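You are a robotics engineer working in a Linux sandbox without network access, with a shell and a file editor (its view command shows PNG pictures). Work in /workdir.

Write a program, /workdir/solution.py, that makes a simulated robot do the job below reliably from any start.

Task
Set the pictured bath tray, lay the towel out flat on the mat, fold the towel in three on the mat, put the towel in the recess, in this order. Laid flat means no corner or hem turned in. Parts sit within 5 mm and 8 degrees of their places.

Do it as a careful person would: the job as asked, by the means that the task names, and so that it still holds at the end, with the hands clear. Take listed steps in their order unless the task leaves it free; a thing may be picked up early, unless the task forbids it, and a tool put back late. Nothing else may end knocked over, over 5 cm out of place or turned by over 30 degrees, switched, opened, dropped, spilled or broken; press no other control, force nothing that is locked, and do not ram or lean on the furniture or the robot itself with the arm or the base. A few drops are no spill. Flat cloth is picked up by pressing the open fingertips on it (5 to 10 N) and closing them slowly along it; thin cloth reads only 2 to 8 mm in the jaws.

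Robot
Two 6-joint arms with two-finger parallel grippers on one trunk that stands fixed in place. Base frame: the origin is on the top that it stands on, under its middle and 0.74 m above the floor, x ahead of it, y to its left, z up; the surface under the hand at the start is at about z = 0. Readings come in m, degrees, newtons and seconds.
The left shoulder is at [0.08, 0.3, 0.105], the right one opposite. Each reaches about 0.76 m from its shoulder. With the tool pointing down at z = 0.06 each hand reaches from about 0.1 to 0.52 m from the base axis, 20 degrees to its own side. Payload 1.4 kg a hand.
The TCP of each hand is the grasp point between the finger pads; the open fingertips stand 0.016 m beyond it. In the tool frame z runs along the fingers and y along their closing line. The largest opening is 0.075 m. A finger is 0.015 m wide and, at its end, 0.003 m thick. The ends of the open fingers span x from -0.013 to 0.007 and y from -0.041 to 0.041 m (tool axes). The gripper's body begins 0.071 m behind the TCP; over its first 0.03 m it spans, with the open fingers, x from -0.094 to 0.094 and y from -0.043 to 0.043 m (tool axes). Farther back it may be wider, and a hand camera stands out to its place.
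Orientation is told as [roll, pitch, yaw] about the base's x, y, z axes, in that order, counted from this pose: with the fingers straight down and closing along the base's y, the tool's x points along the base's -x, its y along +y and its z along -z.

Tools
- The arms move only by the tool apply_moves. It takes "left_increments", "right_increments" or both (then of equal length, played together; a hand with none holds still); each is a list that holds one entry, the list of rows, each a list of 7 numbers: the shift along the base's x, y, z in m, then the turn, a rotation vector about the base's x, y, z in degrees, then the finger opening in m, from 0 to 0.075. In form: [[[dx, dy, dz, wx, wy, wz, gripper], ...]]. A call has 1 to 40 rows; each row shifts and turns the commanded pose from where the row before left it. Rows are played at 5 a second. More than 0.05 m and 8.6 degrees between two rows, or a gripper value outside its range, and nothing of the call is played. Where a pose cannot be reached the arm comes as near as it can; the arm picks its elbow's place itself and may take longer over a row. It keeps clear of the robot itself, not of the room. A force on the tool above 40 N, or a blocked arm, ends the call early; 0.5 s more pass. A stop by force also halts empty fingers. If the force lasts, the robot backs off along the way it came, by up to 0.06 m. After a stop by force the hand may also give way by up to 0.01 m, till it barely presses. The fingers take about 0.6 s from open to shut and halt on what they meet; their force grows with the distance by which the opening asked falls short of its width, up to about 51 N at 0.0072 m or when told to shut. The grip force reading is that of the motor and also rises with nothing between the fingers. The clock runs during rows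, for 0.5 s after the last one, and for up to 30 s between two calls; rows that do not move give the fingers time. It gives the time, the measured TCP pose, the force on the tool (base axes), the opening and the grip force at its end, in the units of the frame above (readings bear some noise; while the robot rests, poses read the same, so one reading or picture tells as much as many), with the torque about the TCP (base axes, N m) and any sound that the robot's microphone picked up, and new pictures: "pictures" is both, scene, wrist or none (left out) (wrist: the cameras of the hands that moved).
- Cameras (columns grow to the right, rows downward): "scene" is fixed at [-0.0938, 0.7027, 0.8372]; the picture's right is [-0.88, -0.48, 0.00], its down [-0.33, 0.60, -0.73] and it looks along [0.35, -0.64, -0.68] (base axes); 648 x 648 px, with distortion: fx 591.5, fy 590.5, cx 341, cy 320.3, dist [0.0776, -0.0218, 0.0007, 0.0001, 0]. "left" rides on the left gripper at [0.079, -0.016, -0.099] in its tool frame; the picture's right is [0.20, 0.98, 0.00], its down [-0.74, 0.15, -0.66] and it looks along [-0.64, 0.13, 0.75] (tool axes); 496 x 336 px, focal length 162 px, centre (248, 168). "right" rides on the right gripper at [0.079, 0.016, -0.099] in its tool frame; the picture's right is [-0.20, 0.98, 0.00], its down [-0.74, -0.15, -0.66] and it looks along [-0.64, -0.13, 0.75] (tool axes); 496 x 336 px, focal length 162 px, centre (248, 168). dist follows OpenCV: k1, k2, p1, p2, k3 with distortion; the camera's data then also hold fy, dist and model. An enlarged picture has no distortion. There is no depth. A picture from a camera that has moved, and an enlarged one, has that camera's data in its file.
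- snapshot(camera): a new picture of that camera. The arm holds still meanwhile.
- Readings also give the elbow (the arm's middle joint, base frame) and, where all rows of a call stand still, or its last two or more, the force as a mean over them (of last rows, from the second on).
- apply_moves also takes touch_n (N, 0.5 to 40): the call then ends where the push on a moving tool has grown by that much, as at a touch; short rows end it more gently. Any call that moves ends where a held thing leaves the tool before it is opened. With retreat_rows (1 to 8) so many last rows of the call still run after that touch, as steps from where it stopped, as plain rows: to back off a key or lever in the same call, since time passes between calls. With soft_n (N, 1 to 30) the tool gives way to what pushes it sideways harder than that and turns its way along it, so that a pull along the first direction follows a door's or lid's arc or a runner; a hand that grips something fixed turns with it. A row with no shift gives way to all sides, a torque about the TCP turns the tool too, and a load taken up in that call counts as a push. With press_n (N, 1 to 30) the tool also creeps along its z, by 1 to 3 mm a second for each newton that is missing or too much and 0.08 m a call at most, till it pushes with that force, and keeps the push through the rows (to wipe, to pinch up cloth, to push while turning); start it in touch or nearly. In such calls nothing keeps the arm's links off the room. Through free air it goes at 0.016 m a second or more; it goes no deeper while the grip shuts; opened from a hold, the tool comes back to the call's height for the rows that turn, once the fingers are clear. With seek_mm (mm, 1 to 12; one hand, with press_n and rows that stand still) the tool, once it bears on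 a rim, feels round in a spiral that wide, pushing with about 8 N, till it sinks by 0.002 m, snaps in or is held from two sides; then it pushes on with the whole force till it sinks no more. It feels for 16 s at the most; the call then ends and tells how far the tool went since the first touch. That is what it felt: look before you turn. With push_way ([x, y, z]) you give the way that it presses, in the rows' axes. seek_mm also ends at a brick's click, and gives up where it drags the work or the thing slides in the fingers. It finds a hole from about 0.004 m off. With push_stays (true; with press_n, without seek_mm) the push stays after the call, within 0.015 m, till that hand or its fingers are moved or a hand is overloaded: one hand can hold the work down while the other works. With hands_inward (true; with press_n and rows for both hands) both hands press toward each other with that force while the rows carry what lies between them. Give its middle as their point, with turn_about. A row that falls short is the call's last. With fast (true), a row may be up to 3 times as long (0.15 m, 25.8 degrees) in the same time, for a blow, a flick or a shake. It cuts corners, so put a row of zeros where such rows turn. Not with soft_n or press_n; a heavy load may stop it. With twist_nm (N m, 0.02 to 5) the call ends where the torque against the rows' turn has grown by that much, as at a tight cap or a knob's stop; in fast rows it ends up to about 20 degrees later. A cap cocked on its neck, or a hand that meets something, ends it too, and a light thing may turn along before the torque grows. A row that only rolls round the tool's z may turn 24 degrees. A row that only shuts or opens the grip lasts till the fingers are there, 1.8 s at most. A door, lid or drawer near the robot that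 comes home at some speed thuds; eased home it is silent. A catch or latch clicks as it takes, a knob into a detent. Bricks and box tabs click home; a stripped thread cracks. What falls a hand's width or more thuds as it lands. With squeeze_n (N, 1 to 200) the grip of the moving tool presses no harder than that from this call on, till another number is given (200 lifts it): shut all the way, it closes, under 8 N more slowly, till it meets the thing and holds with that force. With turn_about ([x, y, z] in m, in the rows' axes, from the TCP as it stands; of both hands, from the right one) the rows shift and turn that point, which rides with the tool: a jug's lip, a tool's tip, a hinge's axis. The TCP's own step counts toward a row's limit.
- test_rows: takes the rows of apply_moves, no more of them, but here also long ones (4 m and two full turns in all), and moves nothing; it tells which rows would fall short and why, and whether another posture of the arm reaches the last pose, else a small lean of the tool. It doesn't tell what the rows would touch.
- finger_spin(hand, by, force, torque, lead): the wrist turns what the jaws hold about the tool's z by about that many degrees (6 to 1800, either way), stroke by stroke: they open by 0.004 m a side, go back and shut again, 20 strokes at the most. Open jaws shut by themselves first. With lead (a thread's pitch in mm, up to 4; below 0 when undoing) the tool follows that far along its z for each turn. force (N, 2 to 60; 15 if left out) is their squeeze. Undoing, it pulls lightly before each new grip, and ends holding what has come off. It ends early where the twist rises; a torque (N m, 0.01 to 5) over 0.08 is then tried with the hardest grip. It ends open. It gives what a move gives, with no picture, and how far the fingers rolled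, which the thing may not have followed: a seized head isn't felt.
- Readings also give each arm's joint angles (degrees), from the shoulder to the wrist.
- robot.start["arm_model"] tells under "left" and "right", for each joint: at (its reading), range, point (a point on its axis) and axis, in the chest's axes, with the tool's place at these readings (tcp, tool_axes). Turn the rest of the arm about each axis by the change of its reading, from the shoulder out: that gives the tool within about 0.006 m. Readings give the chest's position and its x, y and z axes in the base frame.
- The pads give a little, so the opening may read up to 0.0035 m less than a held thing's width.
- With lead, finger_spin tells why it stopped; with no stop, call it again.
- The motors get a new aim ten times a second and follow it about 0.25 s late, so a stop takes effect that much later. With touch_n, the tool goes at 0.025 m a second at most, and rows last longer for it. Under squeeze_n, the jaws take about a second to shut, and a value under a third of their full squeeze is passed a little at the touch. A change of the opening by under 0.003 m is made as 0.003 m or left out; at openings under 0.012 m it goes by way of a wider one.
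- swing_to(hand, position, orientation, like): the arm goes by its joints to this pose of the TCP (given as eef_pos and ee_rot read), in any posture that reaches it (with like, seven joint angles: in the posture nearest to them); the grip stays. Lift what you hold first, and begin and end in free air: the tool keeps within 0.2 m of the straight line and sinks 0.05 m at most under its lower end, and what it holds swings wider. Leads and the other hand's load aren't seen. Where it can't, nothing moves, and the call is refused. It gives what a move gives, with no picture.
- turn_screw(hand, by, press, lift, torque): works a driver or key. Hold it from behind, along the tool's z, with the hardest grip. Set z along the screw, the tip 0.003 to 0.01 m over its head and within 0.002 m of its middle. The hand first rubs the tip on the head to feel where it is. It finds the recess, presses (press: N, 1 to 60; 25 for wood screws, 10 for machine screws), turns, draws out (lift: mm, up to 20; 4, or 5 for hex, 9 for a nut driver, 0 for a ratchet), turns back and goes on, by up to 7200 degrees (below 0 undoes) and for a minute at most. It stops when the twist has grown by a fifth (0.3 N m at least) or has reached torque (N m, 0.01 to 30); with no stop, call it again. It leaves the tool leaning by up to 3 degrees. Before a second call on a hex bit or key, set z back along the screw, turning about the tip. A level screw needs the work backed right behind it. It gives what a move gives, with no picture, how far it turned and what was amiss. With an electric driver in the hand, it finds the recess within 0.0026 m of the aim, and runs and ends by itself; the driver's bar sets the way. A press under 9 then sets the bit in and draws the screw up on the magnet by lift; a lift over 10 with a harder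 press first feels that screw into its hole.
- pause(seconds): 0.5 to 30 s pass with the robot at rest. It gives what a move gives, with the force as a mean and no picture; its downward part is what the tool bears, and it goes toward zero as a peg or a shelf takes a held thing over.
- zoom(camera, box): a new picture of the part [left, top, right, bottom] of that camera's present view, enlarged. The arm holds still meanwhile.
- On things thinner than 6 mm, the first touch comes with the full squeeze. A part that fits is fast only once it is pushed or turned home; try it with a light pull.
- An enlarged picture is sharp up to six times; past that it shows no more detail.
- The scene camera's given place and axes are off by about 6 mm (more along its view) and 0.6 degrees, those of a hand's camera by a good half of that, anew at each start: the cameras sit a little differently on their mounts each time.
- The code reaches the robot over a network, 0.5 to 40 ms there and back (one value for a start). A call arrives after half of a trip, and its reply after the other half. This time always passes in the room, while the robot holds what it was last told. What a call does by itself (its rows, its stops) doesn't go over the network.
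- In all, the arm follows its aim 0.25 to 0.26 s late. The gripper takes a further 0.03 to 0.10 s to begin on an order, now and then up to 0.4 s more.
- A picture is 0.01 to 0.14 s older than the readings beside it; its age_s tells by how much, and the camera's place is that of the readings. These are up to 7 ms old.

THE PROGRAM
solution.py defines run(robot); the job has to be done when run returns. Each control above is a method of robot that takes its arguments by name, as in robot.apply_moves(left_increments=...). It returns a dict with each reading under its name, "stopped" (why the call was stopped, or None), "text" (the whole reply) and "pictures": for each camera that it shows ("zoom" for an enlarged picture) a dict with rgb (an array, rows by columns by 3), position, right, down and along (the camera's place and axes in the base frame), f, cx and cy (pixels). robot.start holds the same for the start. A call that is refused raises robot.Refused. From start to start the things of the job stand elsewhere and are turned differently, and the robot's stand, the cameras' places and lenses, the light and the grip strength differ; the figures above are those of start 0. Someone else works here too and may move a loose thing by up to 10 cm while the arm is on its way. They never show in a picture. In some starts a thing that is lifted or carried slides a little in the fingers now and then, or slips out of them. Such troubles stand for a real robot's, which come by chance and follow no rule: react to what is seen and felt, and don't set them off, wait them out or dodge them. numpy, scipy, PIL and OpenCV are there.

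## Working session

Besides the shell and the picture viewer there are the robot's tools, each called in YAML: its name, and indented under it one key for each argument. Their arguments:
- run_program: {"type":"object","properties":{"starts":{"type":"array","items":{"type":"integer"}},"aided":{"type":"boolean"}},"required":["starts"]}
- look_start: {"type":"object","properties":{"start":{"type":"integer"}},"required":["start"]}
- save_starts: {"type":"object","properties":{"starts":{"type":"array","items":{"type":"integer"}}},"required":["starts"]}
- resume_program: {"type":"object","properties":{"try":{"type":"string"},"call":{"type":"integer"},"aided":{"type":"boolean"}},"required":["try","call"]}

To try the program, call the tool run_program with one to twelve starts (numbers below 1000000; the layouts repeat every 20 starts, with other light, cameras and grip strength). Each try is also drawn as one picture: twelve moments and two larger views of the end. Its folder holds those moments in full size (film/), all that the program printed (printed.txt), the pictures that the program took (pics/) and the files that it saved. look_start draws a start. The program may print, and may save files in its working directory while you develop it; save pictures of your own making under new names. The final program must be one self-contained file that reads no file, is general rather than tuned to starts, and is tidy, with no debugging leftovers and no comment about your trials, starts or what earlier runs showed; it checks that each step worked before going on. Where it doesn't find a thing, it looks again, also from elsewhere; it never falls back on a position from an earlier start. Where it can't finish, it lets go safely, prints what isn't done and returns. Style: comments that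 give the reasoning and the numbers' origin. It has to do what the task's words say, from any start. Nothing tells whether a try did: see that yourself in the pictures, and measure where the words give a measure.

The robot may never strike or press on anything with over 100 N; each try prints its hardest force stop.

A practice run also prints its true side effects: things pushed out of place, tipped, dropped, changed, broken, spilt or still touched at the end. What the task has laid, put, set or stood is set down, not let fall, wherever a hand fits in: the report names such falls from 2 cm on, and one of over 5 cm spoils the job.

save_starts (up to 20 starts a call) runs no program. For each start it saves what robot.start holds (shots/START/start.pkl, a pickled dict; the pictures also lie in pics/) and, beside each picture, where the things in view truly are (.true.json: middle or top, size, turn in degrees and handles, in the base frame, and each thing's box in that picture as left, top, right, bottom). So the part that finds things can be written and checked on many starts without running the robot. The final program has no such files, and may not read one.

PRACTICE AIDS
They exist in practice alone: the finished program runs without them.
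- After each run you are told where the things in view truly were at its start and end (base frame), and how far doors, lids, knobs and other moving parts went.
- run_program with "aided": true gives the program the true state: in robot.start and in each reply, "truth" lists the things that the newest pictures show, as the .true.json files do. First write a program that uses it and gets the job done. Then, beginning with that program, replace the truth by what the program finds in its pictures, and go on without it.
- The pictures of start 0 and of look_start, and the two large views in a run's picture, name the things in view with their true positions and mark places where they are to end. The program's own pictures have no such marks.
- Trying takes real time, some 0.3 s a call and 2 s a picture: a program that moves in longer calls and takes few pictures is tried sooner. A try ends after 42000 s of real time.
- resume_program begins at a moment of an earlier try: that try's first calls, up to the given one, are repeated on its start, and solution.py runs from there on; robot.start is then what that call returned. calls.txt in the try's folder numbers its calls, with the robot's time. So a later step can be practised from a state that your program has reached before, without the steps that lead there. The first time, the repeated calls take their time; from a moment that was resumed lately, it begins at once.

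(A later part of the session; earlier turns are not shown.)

```bash
cd /workdir; cat src/e_tray.py; cat dev/rec.py dev/e5.py dev/build.py
```

```text
# ---------------------------------------------------------------- setting the tray

SURE = 0.85  # a score of `Thing.confirm` that the right thing nearly always passes
SQUEEZE = 12  # newtons: many times any part's weight, and gentle enough for the card tub
HOLE_FLOOR, POCKET_FLOOR, DISH_FLOOR, TUB_SHOULDER = 0.006, 0.016, 0.008, 0.064
# How high above its foot each part is held: the tall ones at the TCP, the flat ones at the
# fingertips, which then stay above the table and above the rim of what receives them.
HOLD_HEIGHT = {"mouthwash": 0.052, "lotion": 0.052, "bath oil": 0.052, "tub": 0.046,
               "lid": 0.004, "dish": 0.008, "soap": 0.008}

Reach = collections.namedtuple("Reach", "cost tool hover opening")


def holds(thing):
    """Ways to hold a part, grouped by what stays the same when it is turned into its place.

    Each is the tool's pose in the part's frame; the fingers lean only about their closing line."""
    groups = {}
    for spin in range(0, 360, 12 if thing.round else 90):
        across = 0 if thing.round else spin % 180
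        width = 2 * thing.half[1 if across == 0 else 0]
        for tilt in range(-56, 57, 7) if width < 0.06 else ():
            axes = tool_axes(spin * DEG, tilt * DEG)
            pad = [0, 0, 0] if thing.height > 0.04 else [0.006 * np.clip(tilt / 14, -1, 1), 0, TIP]
            groups.setdefault((tilt, width), []).append(pose(HOLD_HEIGHT[thing.name] * UP - axes @ pad, axes))
    return groups


def strain(arm, q):
    """A cost for postures near a joint's limit or with the wrist turned far."""
    margins = np.minimum(q - arm.limits[:, 0], arm.limits[:, 1] - q)
    margins[2] = q[2] - 28 * DEG
    return float(np.maximum(1 - margins / (15 * DEG), 0).sum() + abs(q[4] - 90 * DEG) / 3 + abs(q[5]) / 8)


class TraySetter:
    """Finds the loose parts and puts each into its place with the arm on the tray's side."""

    def __init__(self, rig):
        self.rig, self.room = rig, rig.room
        self.arm = min(rig.arms, key=lambda arm: norm(arm.foot[:2] - rig.survey.tray[:2, 3]))
        self.parts = {thing.name: thing for thing in tray_parts()}
        self.placed = []

    def seat(self, thing):
        """Where a part belongs, the height of the rim round that place, and what it rests on."""
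        tray = self.rig.survey.tray
        if thing.name in HOLE_X:
            return tray @ pose([HOLE_X[thing.name], ROW_Y, HOLE_FLOOR]), TRAY_TOP, "tray"
        if thing.name == "dish":
            return tray @ flat_pose(POCKET_X, ROW_Y, 90 * DEG, POCKET_FLOOR), TRAY_TOP, "tray"
        base, floor = (self.parts["tub"], TUB_SHOULDER) if thing.name == "lid" else (self.parts["dish"], DISH_FLOOR)
        x, y, z = base.frame[:3, 3]
        return flat_pose(x, y, heading(base.frame[:3, 0]), z + floor), z + base.height, base.name

    # -- finding

    def spots(self, wide):
        """Where loose parts may be: beside the tray, or else anywhere within the arm's reach."""
        tray, arm = self.rig.survey.tray, self.arm
        spots = apply(tray, table_grid((-0.36, 0.36), (-0.6, 0.3) if wide else (-0.44, -0.135), 0.006).reshape(-1, 3))
        local, from_foot = apply(inverse(tray), spots), spots[:, :2] - arm.foot[:2]
        on_tray = (abs(local[:, :2]) < TRAY_HALF).all(axis=1)
        in_recess = (abs(local[:, :2] - [0, RECESS_Y]) < RECESS_HALF).all(axis=1)
        spots[:, 2] = np.select([in_recess, on_tray], [RECESS_FLOOR, TRAY_TOP])
        on_foot_plate = (abs(from_foot) < [0.06, 0.115]).all(axis=1)
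        return spots[~on_foot_plate & (np.linalg.norm(from_foot, axis=1) < 0.72) & (card_clearance(spots, tray) > 0.01)]

    def take_stock(self, wanted):
        """Find the parts that are still loose, from new sides and farther round till `wanted` is sure."""
        loose = [name for name in ("lid", "mouthwash", "bath oil", "tub", "lotion", "soap", "dish")
                 if name not in self.placed]  # the most distinct ones first
        views = []
        for count in range(1, 9):
            spots = self.spots(wide=count > 4)
            views.append(self.rig.look_at(self.arm, spots[::len(spots) // 70], 0.35, 70 * DEG, views[-4:]))
            if count < 3:
                continue
            found = {name: self.parts[name] for name in self.placed}
            for thing in (self.parts[name] for name in loose):
                rest = [view.without([other.corners() for other in found.values()]) for view in views[-4:]]
                free = spots[np.all([other.distance(spots) > 0.012 for other in found.values()] + [spots[:, 2] > -1], axis=0)]
                frame, score = thing.search(rest, free)
                if score < SURE and thing.height > 0.04:
                    frame, score = max((frame, score), thing.search(rest, free, fallen=True), key=lambda entry: entry[1])
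                note('stock', count, thing.name, round(score, 2), err(self.rig, thing, frame))
                if score > SURE:
                    thing.frame, found[thing.name] = frame, thing
            self.room.things = found
            self.room.strangers = find_strangers(views[-4:], self.spots(wide=True), self.room)
            if len(found) == len(self.parts) or (wanted.name in found and count > 3):
                return
        raise Trouble(f"the {wanted.name} was not found")

    def inspect(self, thing, frame):
        """A whole and an enlarged picture of a part at about this pose; the rest is masked in the second."""
        view = self.rig.look(self.arm, [thing.corners(frame)])
        close = self.rig.look_closer(self.arm, view, (thing.corners(frame)[::5, None] + 0.018 * BALL[::5]).reshape(-1, 3))
        distance = norm(apply(frame, thing.height / 2 * UP) - view.eye)
        return view, close.without([other.corners() for other in self.room.things.values()
                                    if other is not thing and norm(other.middle - view.eye) < distance - 0.03])

    def others_moved(self, view, thing):
        """Whether a loose part is missing from a place that the picture shows well."""
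        for other in self.room.things.values():
            if other is not thing and other.name not in self.placed and norm(other.middle - view.eye) < 0.4:
                clear = view.without([each.corners() for each in self.room.things.values() if each is not other])
                score, shown = other.match(other.frame, [clear])
                if shown > 0.8 and other.climb([other.frame], [clear], 0.004)[1] < 0.12:
                    note('moved?', other.name, score, err(self.rig, other, other.frame))
                    return True
        return False

    # -- planning

    def reach(self, thing, frame, hold, width, near, inserting=False):
        """The best straight way between a hover and a hold on a part at this pose, or None."""
        rig, arm, tool = self.rig, self.arm, frame @ hold
        q = arm.solve(tool, 4 * DEG)
        if q is None or abs(tool[2, 1]) > 0.15 or (inserting and arm.solve(shifted(tool, 0.035 * UP)) is None):
            return None
        load = [apply(inverse(hold), thing.skin)]
        rise = max(thing.corners(frame)[:, 2].max() + 0.02 - tips_of(tool)[2], 0.06)
        best = None
        for back in (UP, UP - tool[:3, 2], -tool[:3, 2])[:1 if tool[2, 2] < -0.99 else 3]:
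            hover = shifted(tool, rise * back / max(back[2], 0.3))
            way = [arm.solve(between(tool, hover, share)) for share in (0, 0.35, 0.7, 1)]
            if any(q is None for q in way):
                continue
            for slack in (0.016, 0.009) if inserting else (0.03, 0.018):
                opening = min(width + slack, FULL_OPEN)
                gap = min(rig.gap(arm, q, opening, load, near=(*near, thing.name)) for q in way)
                cost = (strain(arm, way[0]) + strain(arm, way[-1])) / 2 + 0.3 * (back is not UP)
                cost += 2.5 * max(1 - gap / 0.018, 0) ** 2 + 0.4 * (slack in (0.009, 0.018))
                if gap > 0.002 and (best is None or cost < best.cost):
                    best = Reach(cost, tool, hover, opening)
                if gap > 0.015:
                    return best
        return best

    def best_reach(self, thing, options, width, near, inserting=False):
        """The cheapest reach among (pose of the part, hold) options; the least strained are tried first."""
        postures = [(self.arm.solve(frame @ hold, 4 * DEG), frame, hold) for frame, hold in options]
        ranked = sorted(((strain(self.arm, q), frame, hold) for q, frame, hold in postures if q is not None),
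                        key=lambda entry: entry[0])
        best = None
        for least, frame, hold in ranked:
            if best and least > best.cost:
                break
            reach = self.reach(thing, frame, hold, width, near, inserting)
            if reach and (best is None or reach.cost < best.cost):
                best = reach
        return best

    def plan_setting(self, thing, hold, width, goal, support):
        turns = np.radians(range(0, 360, 12 if thing.round else 180))
        return self.best_reach(thing, [(goal @ flat_pose(0, 0, turn), hold) for turn in turns],
                               width, ("table", "tray", support), inserting=True)

    def plan_picking(self, thing, goal, support):
        """The best reach for the part among those that can also set it down at the goal, and its width."""
        near = ("table",) if thing.corners()[:, 2].min() < 0.003 else ("table", "tray", "tub", "dish")
        best = (math.inf, None, None)
        for (tilt, width), group in sorted(holds(thing).items(), key=lambda entry: abs(entry[0][0])):
            cost = abs(tilt) / 45 + 0.5 * (width > 2 * thing.half[1])
            picking = cost < best[0] and self.best_reach(thing, [(thing.frame, hold) for hold in group], width, near)
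            if picking and cost + picking.cost < best[0]:
                setting = self.plan_setting(thing, group[0], width, goal, support)
                if setting and cost + picking.cost + setting.cost < best[0]:
                    best = (cost + picking.cost + setting.cost, picking, width)
        return best[1:]

    # -- doing

    def pick(self, thing, goal, support):
        """Take a part, after a last look from above it. Returns the hold, or None if it was not there."""
        rig, arm = self.rig, self.arm
        for _ in range(3):
            reach, width = self.plan_picking(thing, goal, support)
            if reach is None:
                raise Trouble(f"the {thing.name} is out of reach")
            note('pick plan', thing.name, round(reach.cost, 1), 'tilt', round(math.asin(-reach.tool[2, 0]) / DEG), reach.opening)
            rig.travel(arm, arm.solve(reach.hover), reach.opening, rest=1)
            view, close = self.inspect(thing, thing.frame)
            frame, score = thing.confirm(thing.climb([thing.frame], [close], 0.003)[0], [close])
            note('last look', view.fitted, round(score, 2), err(rig, thing, frame))
            if score < 0.8 * SURE or self.others_moved(view, thing):
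                return None
            change, thing.frame = frame @ inverse(thing.frame), frame
            if thing.round and frame[2, 2] > 0.9:  # its turn means nothing
                change = pose(frame[:3, 3] - (inverse(change) @ frame)[:3, 3])
            tool, hover = change @ reach.tool, change @ reach.hover
            if norm(tool[:3, 3] - reach.tool[:3, 3]) < 0.012:
                break
        # The picture tells where the hand truly is; the moves are made relative to that.
        local = arm.camera() @ inverse(view.frame)
        tool, hover = local @ tool, local @ hover
        rig.slide({arm: between(hover, tool, 0.25)})
        rig.slide({arm: tool}, step=0.018)
        rig.settle({arm: tool}, 0.0015)
        rig.set_grip({arm: 0.0}, rest=2, squeeze_n=SQUEEZE)
        held = inverse(arm.hand()) @ local @ thing.frame
        note('gripped', arm.width, width, err(rig, thing, thing.frame))
        del self.room.things[thing.name]
        lifted = between(tool, hover, min(1.0, 0.04 / (hover[2, 3] - tool[2, 3])))
        if abs(arm.width - width) < 0.006:
            rig.play(paced({arm: straight(arm, lifted)}, 0.02))
        if abs(arm.width - width) < 0.006:
            return held, width
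        self.let_go(reach.opening, hover)
        return None

    def let_go(self, opening, hover):
        self.rig.set_grip({self.arm: opening}, rest=1)
        self.rig.slide({self.arm: hover}, step=0.022)

    def measure_held(self, thing, held, width):
        """The part's pose in the hand, and what turns a true pose into one for the arm's model."""
        arm = self.arm
        if abs(arm.width - width) > 0.006:
            return None, None
        view, close = self.inspect(thing, arm.hand() @ held)
        local = arm.camera() @ inverse(view.frame)
        hand = inverse(local) @ arm.hand()
        # Between flat pads it can only slide along them and turn about the closing line.
        axes = hand[:3, :3][:, [0, 2, 1]]
        frame = thing.climb([hand @ held], [close], 0.003, axes)[0]
        frame, share = thing.fit(frame, [close], [0.003, 0.003, 0.0015, 1.5 * DEG, 1.5 * DEG, 4 * DEG], axes)
        score = share + thing.match(frame, [close])[0]
        note('held', view.fitted, round(score, 2), 'slid', ((inverse(hand) @ frame - held)[:3, 3] * 1000).round(1),
             'at', (frame[:3, 3] * 1000).round(1), err(self.rig, thing, frame))
        if score < 0.6 * SURE:
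            return held, local
        thing.frame = frame
        return inverse(hand) @ frame, local

    def set_down(self, thing, held, width, goal, rim, support):
        """Carry the held part to its place and lower it in. Returns whether it was let go there."""
        rig, arm = self.rig, self.arm
        depth = rim - goal[2, 3]
        reach = None
        for _ in range(4):
            held, local = self.measure_held(thing, held, width)
            if held is None:
                return False
            off = reach and reach.tool @ held @ inverse(goal)
            if reach is None or norm(apply(off, goal[:3, 3]) - goal[:3, 3]) > 0.008 or off[2, 2] < math.cos(6 * DEG):
                reach = self.plan_setting(thing, inverse(held), width, goal, support)
                if reach is None:
                    raise Trouble(f"the place of the {thing.name} is out of reach")
                turn = heading((inverse(goal) @ reach.tool @ held)[:3, 0])
                goal = goal @ flat_pose(0, 0, turn if thing.round else math.pi * round(turn / math.pi))
                stops, _ = rig.route(arm, arm.solve(shifted(reach.tool, (depth + 0.014) * UP)),
                                     load=[apply(held, thing.skin)], near=("table",))
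                rig.play({arm: [q for a, b in zip(stops, stops[1:]) for q in paced({arm: by_joints(a, b)}, 0.028)[arm]]}, rest=1)
                continue
            tool = local @ goal @ inverse(held)
            rig.slide({arm: shifted(tool, (depth + 0.004) * UP)}, step=0.01)
            rig.settle({arm: shifted(tool, (depth + 0.004) * UP)}, 0.0007)
            held, local = self.measure_held(thing, held, width)
            if held is None:
                return False
            tool = local @ goal @ inverse(held)
            note('over', (thing.frame[:3, 3] - goal[:3, 3]) * 1000)
            rig.settle({arm: shifted(tool, (depth + 0.003) * UP)}, 0.0012)
            rig.play(paced({arm: straight(arm, shifted(tool, -0.002 * UP))}, 0.006), rest=1)
            held, local = self.measure_held(thing, held, width)
            if held is None:
                return False
            note('in', (thing.frame[:3, 3] - goal[:3, 3]) * 1000, LOG[-3][2].get('right_ft_force'))
            if thing.frame[2, 3] > rim - 0.3 * depth:
                rig.play({arm: []}, rest=3, press_n=8, seek_mm=4, push_way=[0, 0, -1])
                note('seek', LOG[-1][2]['text'][:300])
                held, local = self.measure_held(thing, held, width)
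            self.let_go(reach.opening, shifted(arm.hand(), reach.hover[:3, 3] - reach.tool[:3, 3]))
            return True
        raise Trouble(f"the {thing.name} keeps sliding in the fingers")

    def check(self, thing, goal):
        """Whether the part now sits in its place."""
        _, close = self.inspect(thing, goal)
        frame, share = thing.fit(goal, [close], [0.0015, 0.0015, 0.004, 2 * DEG, 2 * DEG, 3 * DEG])
        score = share + thing.match(frame, [close])[0]
        note('CHECK', thing.name, round(score, 2), ((frame[:3, 3] - goal[:3, 3]) * 1000).round(1), err(self.rig, thing, frame), TRUTH[NAMES[thing.name]])
        thing.frame = frame
        self.room.things[thing.name] = thing
        return score > 0.6 * SURE and norm(frame[:3, 3] - goal[:3, 3]) < 0.008

    def put(self, thing):
        for attempt in range(4):
            if attempt or thing.name not in self.room.things:
                self.take_stock(thing)
            goal, rim, support = self.seat(thing)
            picked = self.pick(thing, goal, support)
            if picked and self.set_down(thing, *picked, goal, rim, support) and self.check(thing, goal):
                self.placed.append(thing.name)
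                return
        raise Trouble(f"the {thing.name} could not be put in its place")
# ---------------- dev harness
import pickle,time,traceback
np.set_printoptions(precision=3,suppress=True,linewidth=170)
LOG=[];TRUTH={};NOTES=[];T0=time.time();CLOCK=[0.0]
class Rec:
    def __init__(s,r):
        s.r=r;s.start=r.start;s.Refused=r.Refused;s.n=0
        s.keep('start',{},r.start)
    def keep(s,name,kw,rep):
        for t in rep.get('truth') or []: TRUTH[t['name']]=dict(t,seen=len(LOG))
        CLOCK[0]=rep.get('time_s',CLOCK[0])
        d={k:v for k,v in rep.items() if k!='pictures'}
        d['pictures']={c:dict(p,rgb=cv2.imencode('.png',np.asarray(p['rgb'])[...,::-1])[1].tobytes()) for c,p in (rep.get('pictures') or {}).items()}
        LOG.append((name,kw,d,time.time()-T0))
    def __getattr__(s,name):
        def call(**kw):
            rep=getattr(s.r,name)(**kw);s.keep(name,kw,rep);return rep
        return call
def note(*a):
    line=f'[{len(LOG)-1} {CLOCK[0]:.0f}s] '+' '.join(str(x) for x in a);NOTES.append(line)
def save_log(extra=None):
    pickle.dump(dict(log=LOG,extra=extra),open('log.pkl','wb'));open('notes.txt','w').write('\n'.join(NOTES)+'\n')
def layout(robot):
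    p=np.r_[robot.start['left_eef_pos'],robot.start['right_eef_pos'],robot.start['pictures']['scene']['position']]
    return int(np.argmin(np.abs(np.array(KEYS)-p).sum(axis=1)))
NAMES={'mouthwash':'mouthwash bottle','lotion':'lotion bottle','bath oil':'bath oil bottle','tub':'cotton bud tub','lid':'tub lid','dish':'soap dish','soap':'soap bar'}
def to_survey(rig):
    rec=TRUTH['recess'];return rig.survey.tray@inverse(flat_pose(rec['top'][0],rec['top'][1],(rec['yaw']+90)*DEG)@pose([0,-RECESS_Y,0]))
def err(rig,thing,frame):
    t=TRUTH.get(NAMES[thing.name])
    if not t or 'recess' not in TRUTH: return '?'
    e=(apply(frame,thing.height/2*UP)-apply(to_survey(rig),t['centre']))*1000
    return f"err({e[0]:.0f},{e[1]:.0f},{e[2]:.0f}) tilt {math.acos(min(1,frame[2,2]))/DEG:.0f}/{t['tilt']}"+('' if thing.round else f" yaw {wrap(heading(frame[:3,0])-heading(to_survey(rig)[:3,0])-t['yaw']*DEG,math.pi)/DEG:.0f}")+(f" old{len(LOG)-1-t['seen']}" if len(LOG)-1-t['seen']>2 else '')
def run(robot):
    lay=layout(robot);robot=Rec(robot);note(lay)
    try:
        rig=Rig(robot);L,R=rig.arms
        find_workplace(rig)
        calibrate(rig,R,apply(rig.survey.tray,table_grid((-.15,.16),(-.1,.11),.1).reshape(-1,3)))
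        ts=TraySetter(rig)
        for th in ts.parts.values(): ts.put(th)
        rig.look_at(R,apply(rig.survey.tray,table_grid((-.15,.16),(-.1,.11),.1).reshape(-1,3)),.25,60*DEG)
        print('done',round(CLOCK[0]))
    except Exception: note(traceback.format_exc());print(traceback.format_exc()[-150:])
    save_log()
import sys,glob,pickle,numpy as np
src=''.join(open(f).read() for f in sorted(glob.glob('/workdir/src/*.py'))).rstrip()+'\n'
if len(sys.argv)>1:
    K=[]
    for i in range(20):
        s=pickle.load(open(f'/workdir/shots/{i}/start.pkl','rb'));K.append(np.r_[s['left_eef_pos'],s['right_eef_pos'],s['pictures']['scene']['position']].round(3).tolist())
    src+=f'KEYS={K}\n'+open('/workdir/dev/rec.py').read()+''.join(open(f).read() for f in sys.argv[1:])
open('/workdir/solution.py','w').write(src);compile(src,'s','exec');print(len(src.split('\n')),'lines')
```

```bash
cd /workdir; cat dev/lib.py; cat dev/e4.py; cat dev/fake.py dev/dry.py dev/fakecloth.py dev/t10.py
```

```text
import sys,glob,json,pickle,os,time
import numpy as np,cv2
for _f in sorted(glob.glob('/workdir/src/*.py')): exec(compile(open(_f).read(),_f,'exec'))
np.set_printoptions(precision=3,suppress=True,linewidth=170)
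def start(i): return pickle.load(open(f'/workdir/shots/{i}/start.pkl','rb'))
def truth0(i):
    T={}
    for c in ['scene','left','right']:
        for t in json.load(open(f'/workdir/shots/{i}/pics/000_{c}.true.json'))['things']: T[t['name']]=t
    return T
def loadpic(path):
    c=json.load(open(path+'.json'));c['rgb']=cv2.imread(path+'.png')[...,::-1].copy();return c
def dots(view,pts,k=2,col=(255,0,0),im=None):
    if im is None: im=cv2.resize(view.rgb[...,::-1],None,fx=k,fy=k,interpolation=cv2.INTER_CUBIC)
    for u,v in np.clip(pts,-99,9999)*k: cv2.circle(im,(int(u),int(v)),1,col,-1)
    return im
def tile(ims,cols,out='/workdir/v/s.png'):
    h=max(i.shape[0] for i in ims);w=max(i.shape[1] for i in ims);rows=-(-len(ims)//cols);c=np.zeros((rows*h,cols*w,3),np.uint8)
    for k,i in enumerate(ims): c[k//cols*h:k//cols*h+i.shape[0],k%cols*w:k%cols*w+i.shape[1]]=i
    cv2.imwrite(out,c)
def label(im,t):
    im=np.ascontiguousarray(im);cv2.putText(im,t,(3,13),0,.45,(0,0,0),3);cv2.putText(im,t,(3,13),0,.45,(0,255,255),1);return im
def load(run):
    d=pickle.load(open(f'/workdir/runs/{run}/log.pkl' if not run.endswith('pkl') else run,'rb'))
    return d['log'],d['extra']
def unpack(rep):
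    rep=dict(rep);rep['pictures']={c:dict(p,rgb=cv2.imdecode(np.frombuffer(p['rgb'],np.uint8),1)[...,::-1].copy()) for c,p in rep['pictures'].items()};return rep
class Stub:
    def snapshot(s,camera): return s.rep
    def zoom(s,**k): return s.rep
def walk(run):
    """redo the calibration along a log; yields (index, arm, view, is_zoom, truth, rig)"""
    log,_=load(run);st=Stub();st.start=unpack(log[0][2]);rig=Rig(st);truth={};views=[];last={}
    for k,(name,kw,rep,wall) in enumerate(log):
        for t in rep.get('truth') or []: truth[t['name']]=dict(t,seen=k)
        if 'left_ee_rot' in rep:
            for a in rig.arms:a.read(rep)
        if name not in('snapshot','zoom'): continue
        st.rep=rep=unpack(rep)
        if kw['camera']=='scene':
            p=list(rep['pictures'].values())[0];views.append(View(p,camera_pose(p)));yield k,None,views[-1],name=='zoom',truth,rig;continue
        arm=getattr(rig,kw['camera'])
        if name=='zoom':
            v=rig.view(arm,rep['pictures']['zoom']).at(last[arm].frame);v.fitted=last[arm].fitted;yield k,arm,v,True,truth,rig;continue
        v=last[arm]=rig.look(arm)
        if rig.survey is None:
            views.append(v)
            if arm is rig.right:
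                tray=find_rectangle(views,like_wood,TRAY_HALF,TRAY_TOP);mat=find_rectangle(views,like_mat,np.full(2,MAT_HALF),0.0)
                rig.survey=Survey(rig.arms,tray,mat);rig.room=Room(rig.survey)
                for a,w in zip(rig.arms,views[-2:]):
                    w=w.at(a.camera());w.frame,w.fitted=rig.survey.locate(w,a,a.q);last[a]=w;yield k,a,w,False,truth,rig
        else: yield k,arm,v,False,truth,rig
def to_est(rig,truth):
    """transform from the true base frame to the survey's frame (through the tray)"""
    rec=truth['recess'];return rig.survey.tray@inverse(flat_pose(rec['top'][0],rec['top'][1],(rec['yaw']+90)*DEG)@pose([0,-RECESS_Y,0]))
def overlay(v,rig,k=1):
    P=np.vstack([apply(rig.survey.tray,np.vstack([TRAY_RIM,TRAY_HOLLOWS])[:,:3]),apply(rig.survey.mat,MAT_RIM[:,:3])]);P=P[v.depth(P)>.02][::2]
    im=cv2.resize(v.rgb[...,::-1],None,fx=k,fy=k,interpolation=cv2.INTER_CUBIC)
    for u,w in np.clip(v.project(P),-9,9999)*k:
        if 0<=int(w)<im.shape[0] and 0<=int(u)<im.shape[1]: im[int(w),int(u)]=(0,0,255)
    return im
def ortho(v,xr,yr,step=.002,z=0.0):
    g=table_grid(xr,yr,step)[::-1,::-1]+z*UP;px=v.project(g);im=v.sample(px,v.rgb.astype(np.float32))*((px>0)&(px<v.size)).all(axis=-1)[...,None]
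    return np.ascontiguousarray(im[...,::-1].astype(np.uint8)),lambda p:(int((g[0,0,1]-p[1])/step),int((g[0,0,0]-p[0])/step))
def runs(n): return sorted([os.path.basename(p) for p in glob.glob(f'/workdir/runs/{n}_*')],key=lambda s:int(s.split('start')[1]))
def cached():
    D=pickle.load(open('/workdir/dev/views.pkl','rb'))
    for run,L in D.items():
        for d in L:
            v=View.__new__(View);v.__dict__.update(d['view']);v.hidden=v.hidden.astype(np.float32);v.smooth=cv2.GaussianBlur(v.rgb.astype(np.float32),(0,0),.7);d['view']=v
        yield run,L
NAMES={'mouthwash':'mouthwash bottle','lotion':'lotion bottle','bath oil':'bath oil bottle','tub':'cotton bud tub','lid':'tub lid','dish':'soap dish','soap':'soap bar'}
def draw(im,v,th,f,col,k=1):
    if v.depth(th.corners(f)).min()<.02: return
    for h in th.hulls:
        px=np.clip(v.project(apply(f,h))*k-.5,-9999,9999);cv2.polylines(im,[cv2.convexHull(px.round().astype(np.int32))],True,col,1)
def pinch_axes(rig, arm, spot, closing, opening, play=60, near=None):
    options=[]
    for off in range(-play,play+1,10):
        for side in (90,-90):
            for tilt in range(-44,45,4):
                options.append((abs(off)*1.0+abs(tilt)*(0.5 if tilt>0 else .8)+abs(wrap(closing+(side+off)*DEG-(arm.bearing(spot) if near is None else near)))/DEG*(.1 if near is None else .6),closing+(side+off)*DEG,tilt*DEG))
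    for cost,yaw,tilt in sorted(options):
        axes=tool_axes(yaw,tilt)
        qs=[arm.solve(tips_at(spot+z*UP,axes),4*DEG) for z in (-.012,.03)]
        if all(q is not None for q in qs) and rig.gap(arm,qs[1],opening,beside=np.radians([0,-60,60,0,90,0]))>.012: return axes,cost
    raise Trouble(f'no pinch {arm.name} {spot}')
def sweep(rig,keys,step=.03,**options):
    def curve(arm,poses):
        def f(s):
            k=min(int(s*(len(poses)-1)),len(poses)-2);u=s*(len(poses)-1)-k
            return leaning(arm,tips_at((1-u)*tips_of(poses[k])+u*tips_of(poses[k+1]),between(poses[k],poses[k+1],u)[:3,:3]))
        return f
    return rig.play(paced({arm:curve(arm,[arm.hand()]+list(p)) for arm,p in keys.items()},step),**options)
def state(rig,t):
    r=LOG[-1][2]
    note(t,r['stopped'],*[f"{a.name[0]}: tip{tips_of(a.hand())} F{r.get(a.name+'_ft_force')} w{a.width}" for a in rig.arms])
def pinch(rig,spots,opening,near={}):
    poses={a:tips_at(p,pinch_axes(rig,a,p,c,opening,60,near.get(a))[0]) for a,(p,c) in spots.items()}
    note('pinch',{a.name:(tips_of(T),round(heading(T[:3,1])/DEG),round(math.acos(-T[2,2])/DEG)) for a,T in poses.items()})
    rig.travel_together({a:leaning(a,shifted(T,.1*UP)) for a,T in poses.items()},opening)
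    sweep(rig,{a:[shifted(T,.025*UP)] for a,T in poses.items()})
    rig.slide({a:shifted(T,.011*UP) for a,T in poses.items()});rig.settle({a:shifted(T,.011*UP) for a,T in poses.items()},.002);state(rig,'low')
    rig.play({a:[] for a in poses},rest=6,press_n=7,push_way=[0,0,-1]);state(rig,'pressed')
    rig.play({a:[] for a in poses},{a:np.linspace(opening,0,6)[1:] for a in poses},press_n=7,push_way=[0,0,-1]);state(rig,'shut')
    sweep(rig,{a:[shifted(a.hand(),.04*UP)] for a in poses});state(rig,'lifted')
    return poses
def peek(rig,arms):
    for a in arms:
        v=View(rig.robot.start['pictures'][a.name],a.camera());rig.look_closer(a,v,tips_of(a.hand())+.045*BALL)
def scene(rig,c,size):
    p=rig.robot.start['pictures']['scene'];v=View(p,camera_pose(p));u=v.project(c);h=min(324,max(54,size/2*p['f']/v.depth(c)));u=np.clip(u,h,648-h)
    rig.robot.zoom(camera='scene',box=[int(u[0]-h),int(u[1]-h),int(u[0]+h),int(u[1]+h)])
def corners(rig):
    rec=TRUTH['recess'];T=rig.survey.tray@inverse(flat_pose(rec['top'][0],rec['top'][1],0)@pose([0,-RECESS_Y,0]))
    t=TRUTH['towel'];return apply(T,t['own_corners']),apply(T,t['centre'])
def look_towel(rig,t):
    L,R=rig.arms;C,c=corners(rig);c=c*[1,1,0] if t in('start','recess') else apply(rig.survey.mat,[0,0,0])
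    area=c+table_grid((-.18,.19),(-.18,.19),.09).reshape(-1,3)
    if t!='start': rig.travel(R,np.radians([0,-10,94,80,90,0]))
    v=rig.look_at(L,area,.42,85*DEG);w=rig.look_closer(L,v,area);tw=TRUTH['towel']
    note('TOWEL',t,v.fitted,tw['own_corners'],tw['lies_open'],tw['top_z']);return w
def release(rig,arms,style,opening,ways):
    if style==1: rig.play({a:[] for a in arms},{a:np.linspace(0,opening,4)[1:] for a in arms})
    if style==2:
        rig.play({a:[] for a in arms},rest=4,press_n=2,push_way=[0,0,-1]);rig.play({a:[] for a in arms},{a:np.linspace(0,opening,4)[1:] for a in arms},press_n=2,push_way=[0,0,-1])
    if style==3:
        rig.play({a:[] for a in arms},{a:[.014] for a in arms});sweep(rig,{a:[shifted(a.hand(),.035*ways[a])] for a in arms},.01)
    state(rig,'released')
    sweep(rig,{a:[shifted(a.hand(),.03*UP),shifted(a.hand(),.11*UP)] for a in arms})
def corner_spot(C,k,j,var):
    ang,a,b,opening=var;other=[m for m in((k+1)%4,(k-1)%4) if m!=j][0]
    e=unit((C[j]-C[k])*[1,1,0]);n=np.cross(UP,e);n*=np.sign(n@(C[other]-C[k]) or 1)
    return (C[k]+a*e+b*n)*[1,1,0],heading(math.cos(ang*DEG)*e-math.sin(ang*DEG)*n)
def hang_lay(rig,poses,turn,var,style):
    L,R=rig.arms;mat=rig.survey.mat;d=norm(tips_of(L.hand())-tips_of(R.hand()));d=min(d,.25)
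    yaw={a:np.clip(heading(-poses[a][:3,0])+turn,*((-100*DEG,55*DEG) if a is L else (-45*DEG,100*DEG))) for a in poses};note('yaws',np.degrees(list(yaw.values())))
    def at(x,z,d,tilt): return {a:tips_at(apply(mat,[x,s*d/2,z]),rot([0,-tilt*DEG,0])@tool_axes(yaw[a])) for a,s in((L,1),(R,-1))}
    mid=at(.08,.17,d,20);top=at(.13,.33,d,50)
    sweep(rig,{a:[mid[a],top[a]] for a in poses});state(rig,'up')
    sweep(rig,{a:[at(.15,.33,d+.005,50)[a]] for a in poses});state(rig,'pre')
    sweep(rig,{a:[at(.15,.33,.38,50)[a]] for a in poses},step=.005,touch_n=4);state(rig,'taut')
    d=norm(tips_of(L.hand())-tips_of(R.hand()));note('taut distance',d);scene(rig,apply(mat,[.15,0,.17]),.5);d-=.004
    ends={}
    for a,s in((L,1),(R,-1)):
        p=apply(mat,[-.145,s*d/2,0]);ends[a]=tips_at(p,pinch_axes(rig,a,p,yaw[a]+90*DEG,var[3],0)[0]) if 0 else tips_at(p,tool_axes(yaw[a]))
    keys=[at(.15-.295*s-.03*math.sin(math.pi*s),.29-.275*s,d,45*(1-s)) for s in np.linspace(0,1,6)]
    sweep(rig,{a:[k[a] for k in keys] for a in poses},.025);state(rig,'down')
    g={a:shifted(ends[a],.006*UP) for a in poses};rig.slide(g);rig.settle(g,.002);state(rig,'laid');peek(rig,rig.arms)
    release(rig,rig.arms,style,var[3],{a:-mat[:3,0] for a in poses})
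def edge_pair(rig,C,far):
    order=np.argsort(C[:,0]);pair=order[2:] if far else order[:2];return sorted(pair,key=lambda k:-C[k][1])
VARS={'V3':(0,.022,.014,.034),'V1a':(90,.016,.022,.034),'V1b':(90,.016,.010,.034),'V2':(45,.018,.018,.032),'V4':(-45,.016,.016,.034)}
PLAN=[('V3',1),('V3',2),('V3',3),('V1a',1),('V1a',3),('V1b',1),('V1b',3),('V2',1),('V2',2),('V2',3),('V4',1),('V4',3)]
def run(robot):
    lay=layout(robot);robot=Rec(robot);name,style=PLAN[lay%12];var=VARS[name];note(lay,name,style)
    try:
        rig=Rig(robot);L,R=rig.arms
        find_workplace(rig);mat=rig.survey.mat
        calibrate(rig,R,apply(rig.survey.tray,table_grid((-.15,.16),(-.1,.11),.1).reshape(-1,3)))
        area=apply(rig.survey.tray,table_grid((-.3,.31),(-.38,-.1),.065).reshape(-1,3));views=[]
        for k in range(4): views.append(rig.look_at(R,area,.35,60*DEG,views))
        calibrate(rig,L,apply(rig.survey.mat,table_grid((-.18,.19),(-.25,.0),.09).reshape(-1,3)))
        look_towel(rig,'start');C,c=corners(rig);mat=rig.survey.mat
        d=unit((c-C[2])*[1,1,0]);P=pinch(rig,{L:(C[2]*[1,1,0]+.026*d,heading(d)+90*DEG)},.034)
        g=apply(mat,[-.05,-.11,0]);ax=pinch_axes(rig,L,g,heading(P[L][:3,1]),.034,90,heading(-P[L][:3,0]))[0]
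        sweep(rig,{L:[tips_at(g+.035*UP,ax)]},.025);sweep(rig,{L:[tips_at(g+.008*UP,ax)]});release(rig,[L],1,.034,None)
        w=look_towel(rig,'dragged');C,c=corners(rig)
        def expo(k):
            pts=C[k]+.03*np.array([level(a) for a in np.arange(0,6.28,.3)]);return like_towel(w.tint(w.project(pts))).mean()
        j=min((1,3),key=expo);note('exposure',expo(1),expo(3),j)
        def inward(k):
            ways=np.array([level(a) for a in np.arange(0,6.28,.3)]);return unit(like_towel(w.tint(w.project(C[k]+.03*ways)))@ways+1e-3*unit((c-C[k])*[1,1,0]))
        e=heading(C[j]-C[2]);turn=wrap(90*DEG-e)
        P=pinch(rig,{a:(C[k]*[1,1,0]+.026*inward(k),heading(inward(k))+90*DEG) for a,k in((L,j),(R,2))},.034);peek(rig,rig.arms)
        P={a:pose(T[:3,3],tool_axes(np.clip(heading(-T[:3,0])+turn,a.bearing(T[:3,3])-50*DEG,a.bearing(T[:3,3])+50*DEG))) for a,T in P.items()}
        hang_lay(rig,P,0,var,style);look_towel(rig,'lay1');C,c=corners(rig)
        l,r=edge_pair(rig,C,True);P=pinch(rig,{L:corner_spot(C,l,r,var),R:corner_spot(C,r,l,var)},var[3]);peek(rig,rig.arms)
        hang_lay(rig,P,wrap(90*DEG-heading(C[l]-C[r])),var,style);look_towel(rig,'lay2');C,c=corners(rig)
        way=unit((C[edge_pair(rig,C,True)].mean(axis=0)-C[edge_pair(rig,C,False)].mean(axis=0))*[1,1,0])
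        for far in(True,False):
            l,r=edge_pair(rig,C,far);sp={L:corner_spot(C,l,r,var),R:corner_spot(C,r,l,var)};P=pinch(rig,sp,var[3]);peek(rig,rig.arms);w_=-way if far else way
            span=.2-2*var[2]-.01;keys={};ends={}
            for a in P:
                g=sp[a][0]+span*w_;ax=pinch_axes(rig,a,g,heading(P[a][:3,1]),var[3],60,heading(-P[a][:3,0]))[0]
                ends[a]=tips_at(g+(.009 if far else .013)*UP,ax)
                keys[a]=[shifted(between(P[a],ends[a],s),z*UP) for s,z in((.2,.055),(.45,.07),(.75,.05),(1,.012))]
            sweep(rig,keys,.02);rig.slide(ends);rig.settle(ends,.002);state(rig,'folded');peek(rig,rig.arms);release(rig,rig.arms,style,var[3],{a:w_ for a in P})
            look_towel(rig,f'fold{far}')
            if far: C0=C;C=corners(rig)[0];C[edge_pair(rig,C0,True)]=C0[edge_pair(rig,C0,True)]
        c=corners(rig)[1]*[1,1,0];e=np.cross(UP,way);ins,op,cl=[(.012,.045,0),(.03,.045,0),(.02,.065,90),(.02,.04,90)][lay%4];note('carry',ins,op,cl)
        P=pinch(rig,{L:(c+(.15-ins)*e,heading(e)+cl*DEG),R:(c-(.15-ins)*e,heading(e)+cl*DEG)},op,{L:-90*DEG,R:-90*DEG} if cl else {});peek(rig,rig.arms)
        d=norm(tips_of(L.hand())-tips_of(R.hand()));goal=apply(rig.survey.tray,[0,RECESS_Y,0]);turn=wrap(heading(rig.survey.tray[:3,0]*(-1 if cl else 1))-heading(e))
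        def held(s,z): return {a:tips_at(c+s*(goal-c)+z*UP+sd*d/2*level(heading(e)+s*turn),rot(s*turn*UP)@tool_axes(heading(-P[a][:3,0]))) for a,sd in((L,1),(R,-1))}
        keys=[held(0,.08)]+[held(s,.085) for s in np.linspace(.2,1,5)]
        sweep(rig,{a:[k[a] for k in keys] for a in P},.025);state(rig,'over');scene(rig,goal+.05*UP,.45)
        sweep(rig,{a:[held(1,.014)[a]] for a in P},.012);state(rig,'in');release(rig,rig.arms,1,op,None)
        look_towel(rig,'recess')
    except Exception: note(traceback.format_exc());print(traceback.format_exc()[-150:])
    save_log()
from lib import *
class Refused(Exception): pass
class Fake:
    """kinematic stand-in: checks row limits and reach"""
    Refused=Refused
    def __init__(s,i):
        s.start=start(i);s.start['truth']=list(truth0(i).values());s.arms={h:Arm(h,s.start) for h in('left','right')};s.t=0
        s.cmd={h:a.chain(a.q)[0] for h,a in s.arms.items()}
    def reply(s,stop=None):
        r=dict(stopped=stop,text='',time_s=s.t,pictures={},truth=s.start['truth'])
        for h,a in s.arms.items():
            T=a.chain(a.q)[0];r[h+'_eef_pos']=T[:3,3];r[h+'_ee_rot']=Rotation.from_matrix(T[:3,:3]@tool_axes(0).T).as_euler('xyz',degrees=True)
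            r[h+'_joint angles']=np.insert(np.degrees(a.q),2,0);r[h+'_gripper_width']=a.width;r[h+'_ft_force']=[0,0,0];r[h+'_grasp_force']=0
        return r
    def apply_moves(s,**kw):
        n=0
        for h,a in s.arms.items():
            for row in kw.get(h+'_increments',[[]])[0]:
                row=np.array(row)
                if norm(row[:3])>.05 or norm(row[3:6])>8.6 or not 0<=row[6]<=.075: raise Refused(f'row {row}')
                s.cmd[h]=nudged(s.cmd[h],np.r_[row[:3],row[3:6]*DEG]);q=a.unchain(s.cmd[h])
                if q is None or (q<a.limits[:,0]).any() or (q>a.limits[:,1]).any(): print('UNREACHABLE',h,q if q is None else np.degrees(q));return s.reply('falls short')
                a.q=np.clip(a.q,q-a.lag,q+a.lag);a.width=max(row[6],.004)
            n=max(n,len(kw.get(h+'_increments',[[]])[0]))
        assert 1<=n<=40
        s.t+=.5+.2*n;return s.reply()
    def snapshot(s,camera):
        r=s.reply();r['pictures']={camera:s.start['pictures'][camera]};return r
    def zoom(s,camera,box):
        r=s.reply();r['pictures']={'zoom':s.start['pictures'][camera]};return r
    def pause(s,seconds): s.t+=seconds;return s.reply()
from fake import *
import lib
# dry run: python3 dry.py layout exp.py
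i=int(sys.argv[1]);G=globals();G.update({k:v for k,v in vars(lib).items() if not k.startswith('__')});G=vars(lib)
G['KEYS']=[np.r_[start(k)['left_eef_pos'],start(k)['right_eef_pos'],start(k)['pictures']['scene']['position']] for k in range(20)]
exec(open('/workdir/dev/rec.py').read(),G)
for f in sys.argv[2:]: exec(compile(open(f).read(),f,'exec'),G)
T=truth0(i);rec=np.array(T['recess']['top'][:2])
G['find_rectangle']=lambda v,l,h,z:np.r_[rec+([0,-.049] if z else [.005,.271]),0]
Survey.locate=lambda s,v,a,q:(v,True)
os.chdir('/tmp');t=time.process_time();G['run'](Fake(i));print('\n'.join(G['NOTES']));print('cpu',time.process_time()-t)
_c=corners
def corners(rig):
    n=sum('TOWEL' in l for l in NOTES);m=rig.survey.mat
    if n<=1: return _c(rig)
    C={2:[[.1,.25,0],[.08,.13,0],[-.05,-.13,0],[-.1,.15,0]]}.get(n,[[.14,.15,0],[.14,-.15,0],[-.16,-.15,0],[-.16,.15,0]])
    return apply(m,C),apply(m,np.mean(C,axis=0))
from lib import *
# zooms of a run: python3 t10.py run k1 k2 ...
log,_=load(sys.argv[1]);ks=[int(k) for k in sys.argv[2:]];ims=[]
for k,(name,kw,rep,w) in enumerate(log):
    if (k in ks or (not ks and name=='zoom')) and rep['pictures']:
        p=list(unpack(rep)['pictures'].values())[0];ims.append(label(p['rgb'][...,::-1].copy(),str(k)))
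tile(ims[:20],4)
```

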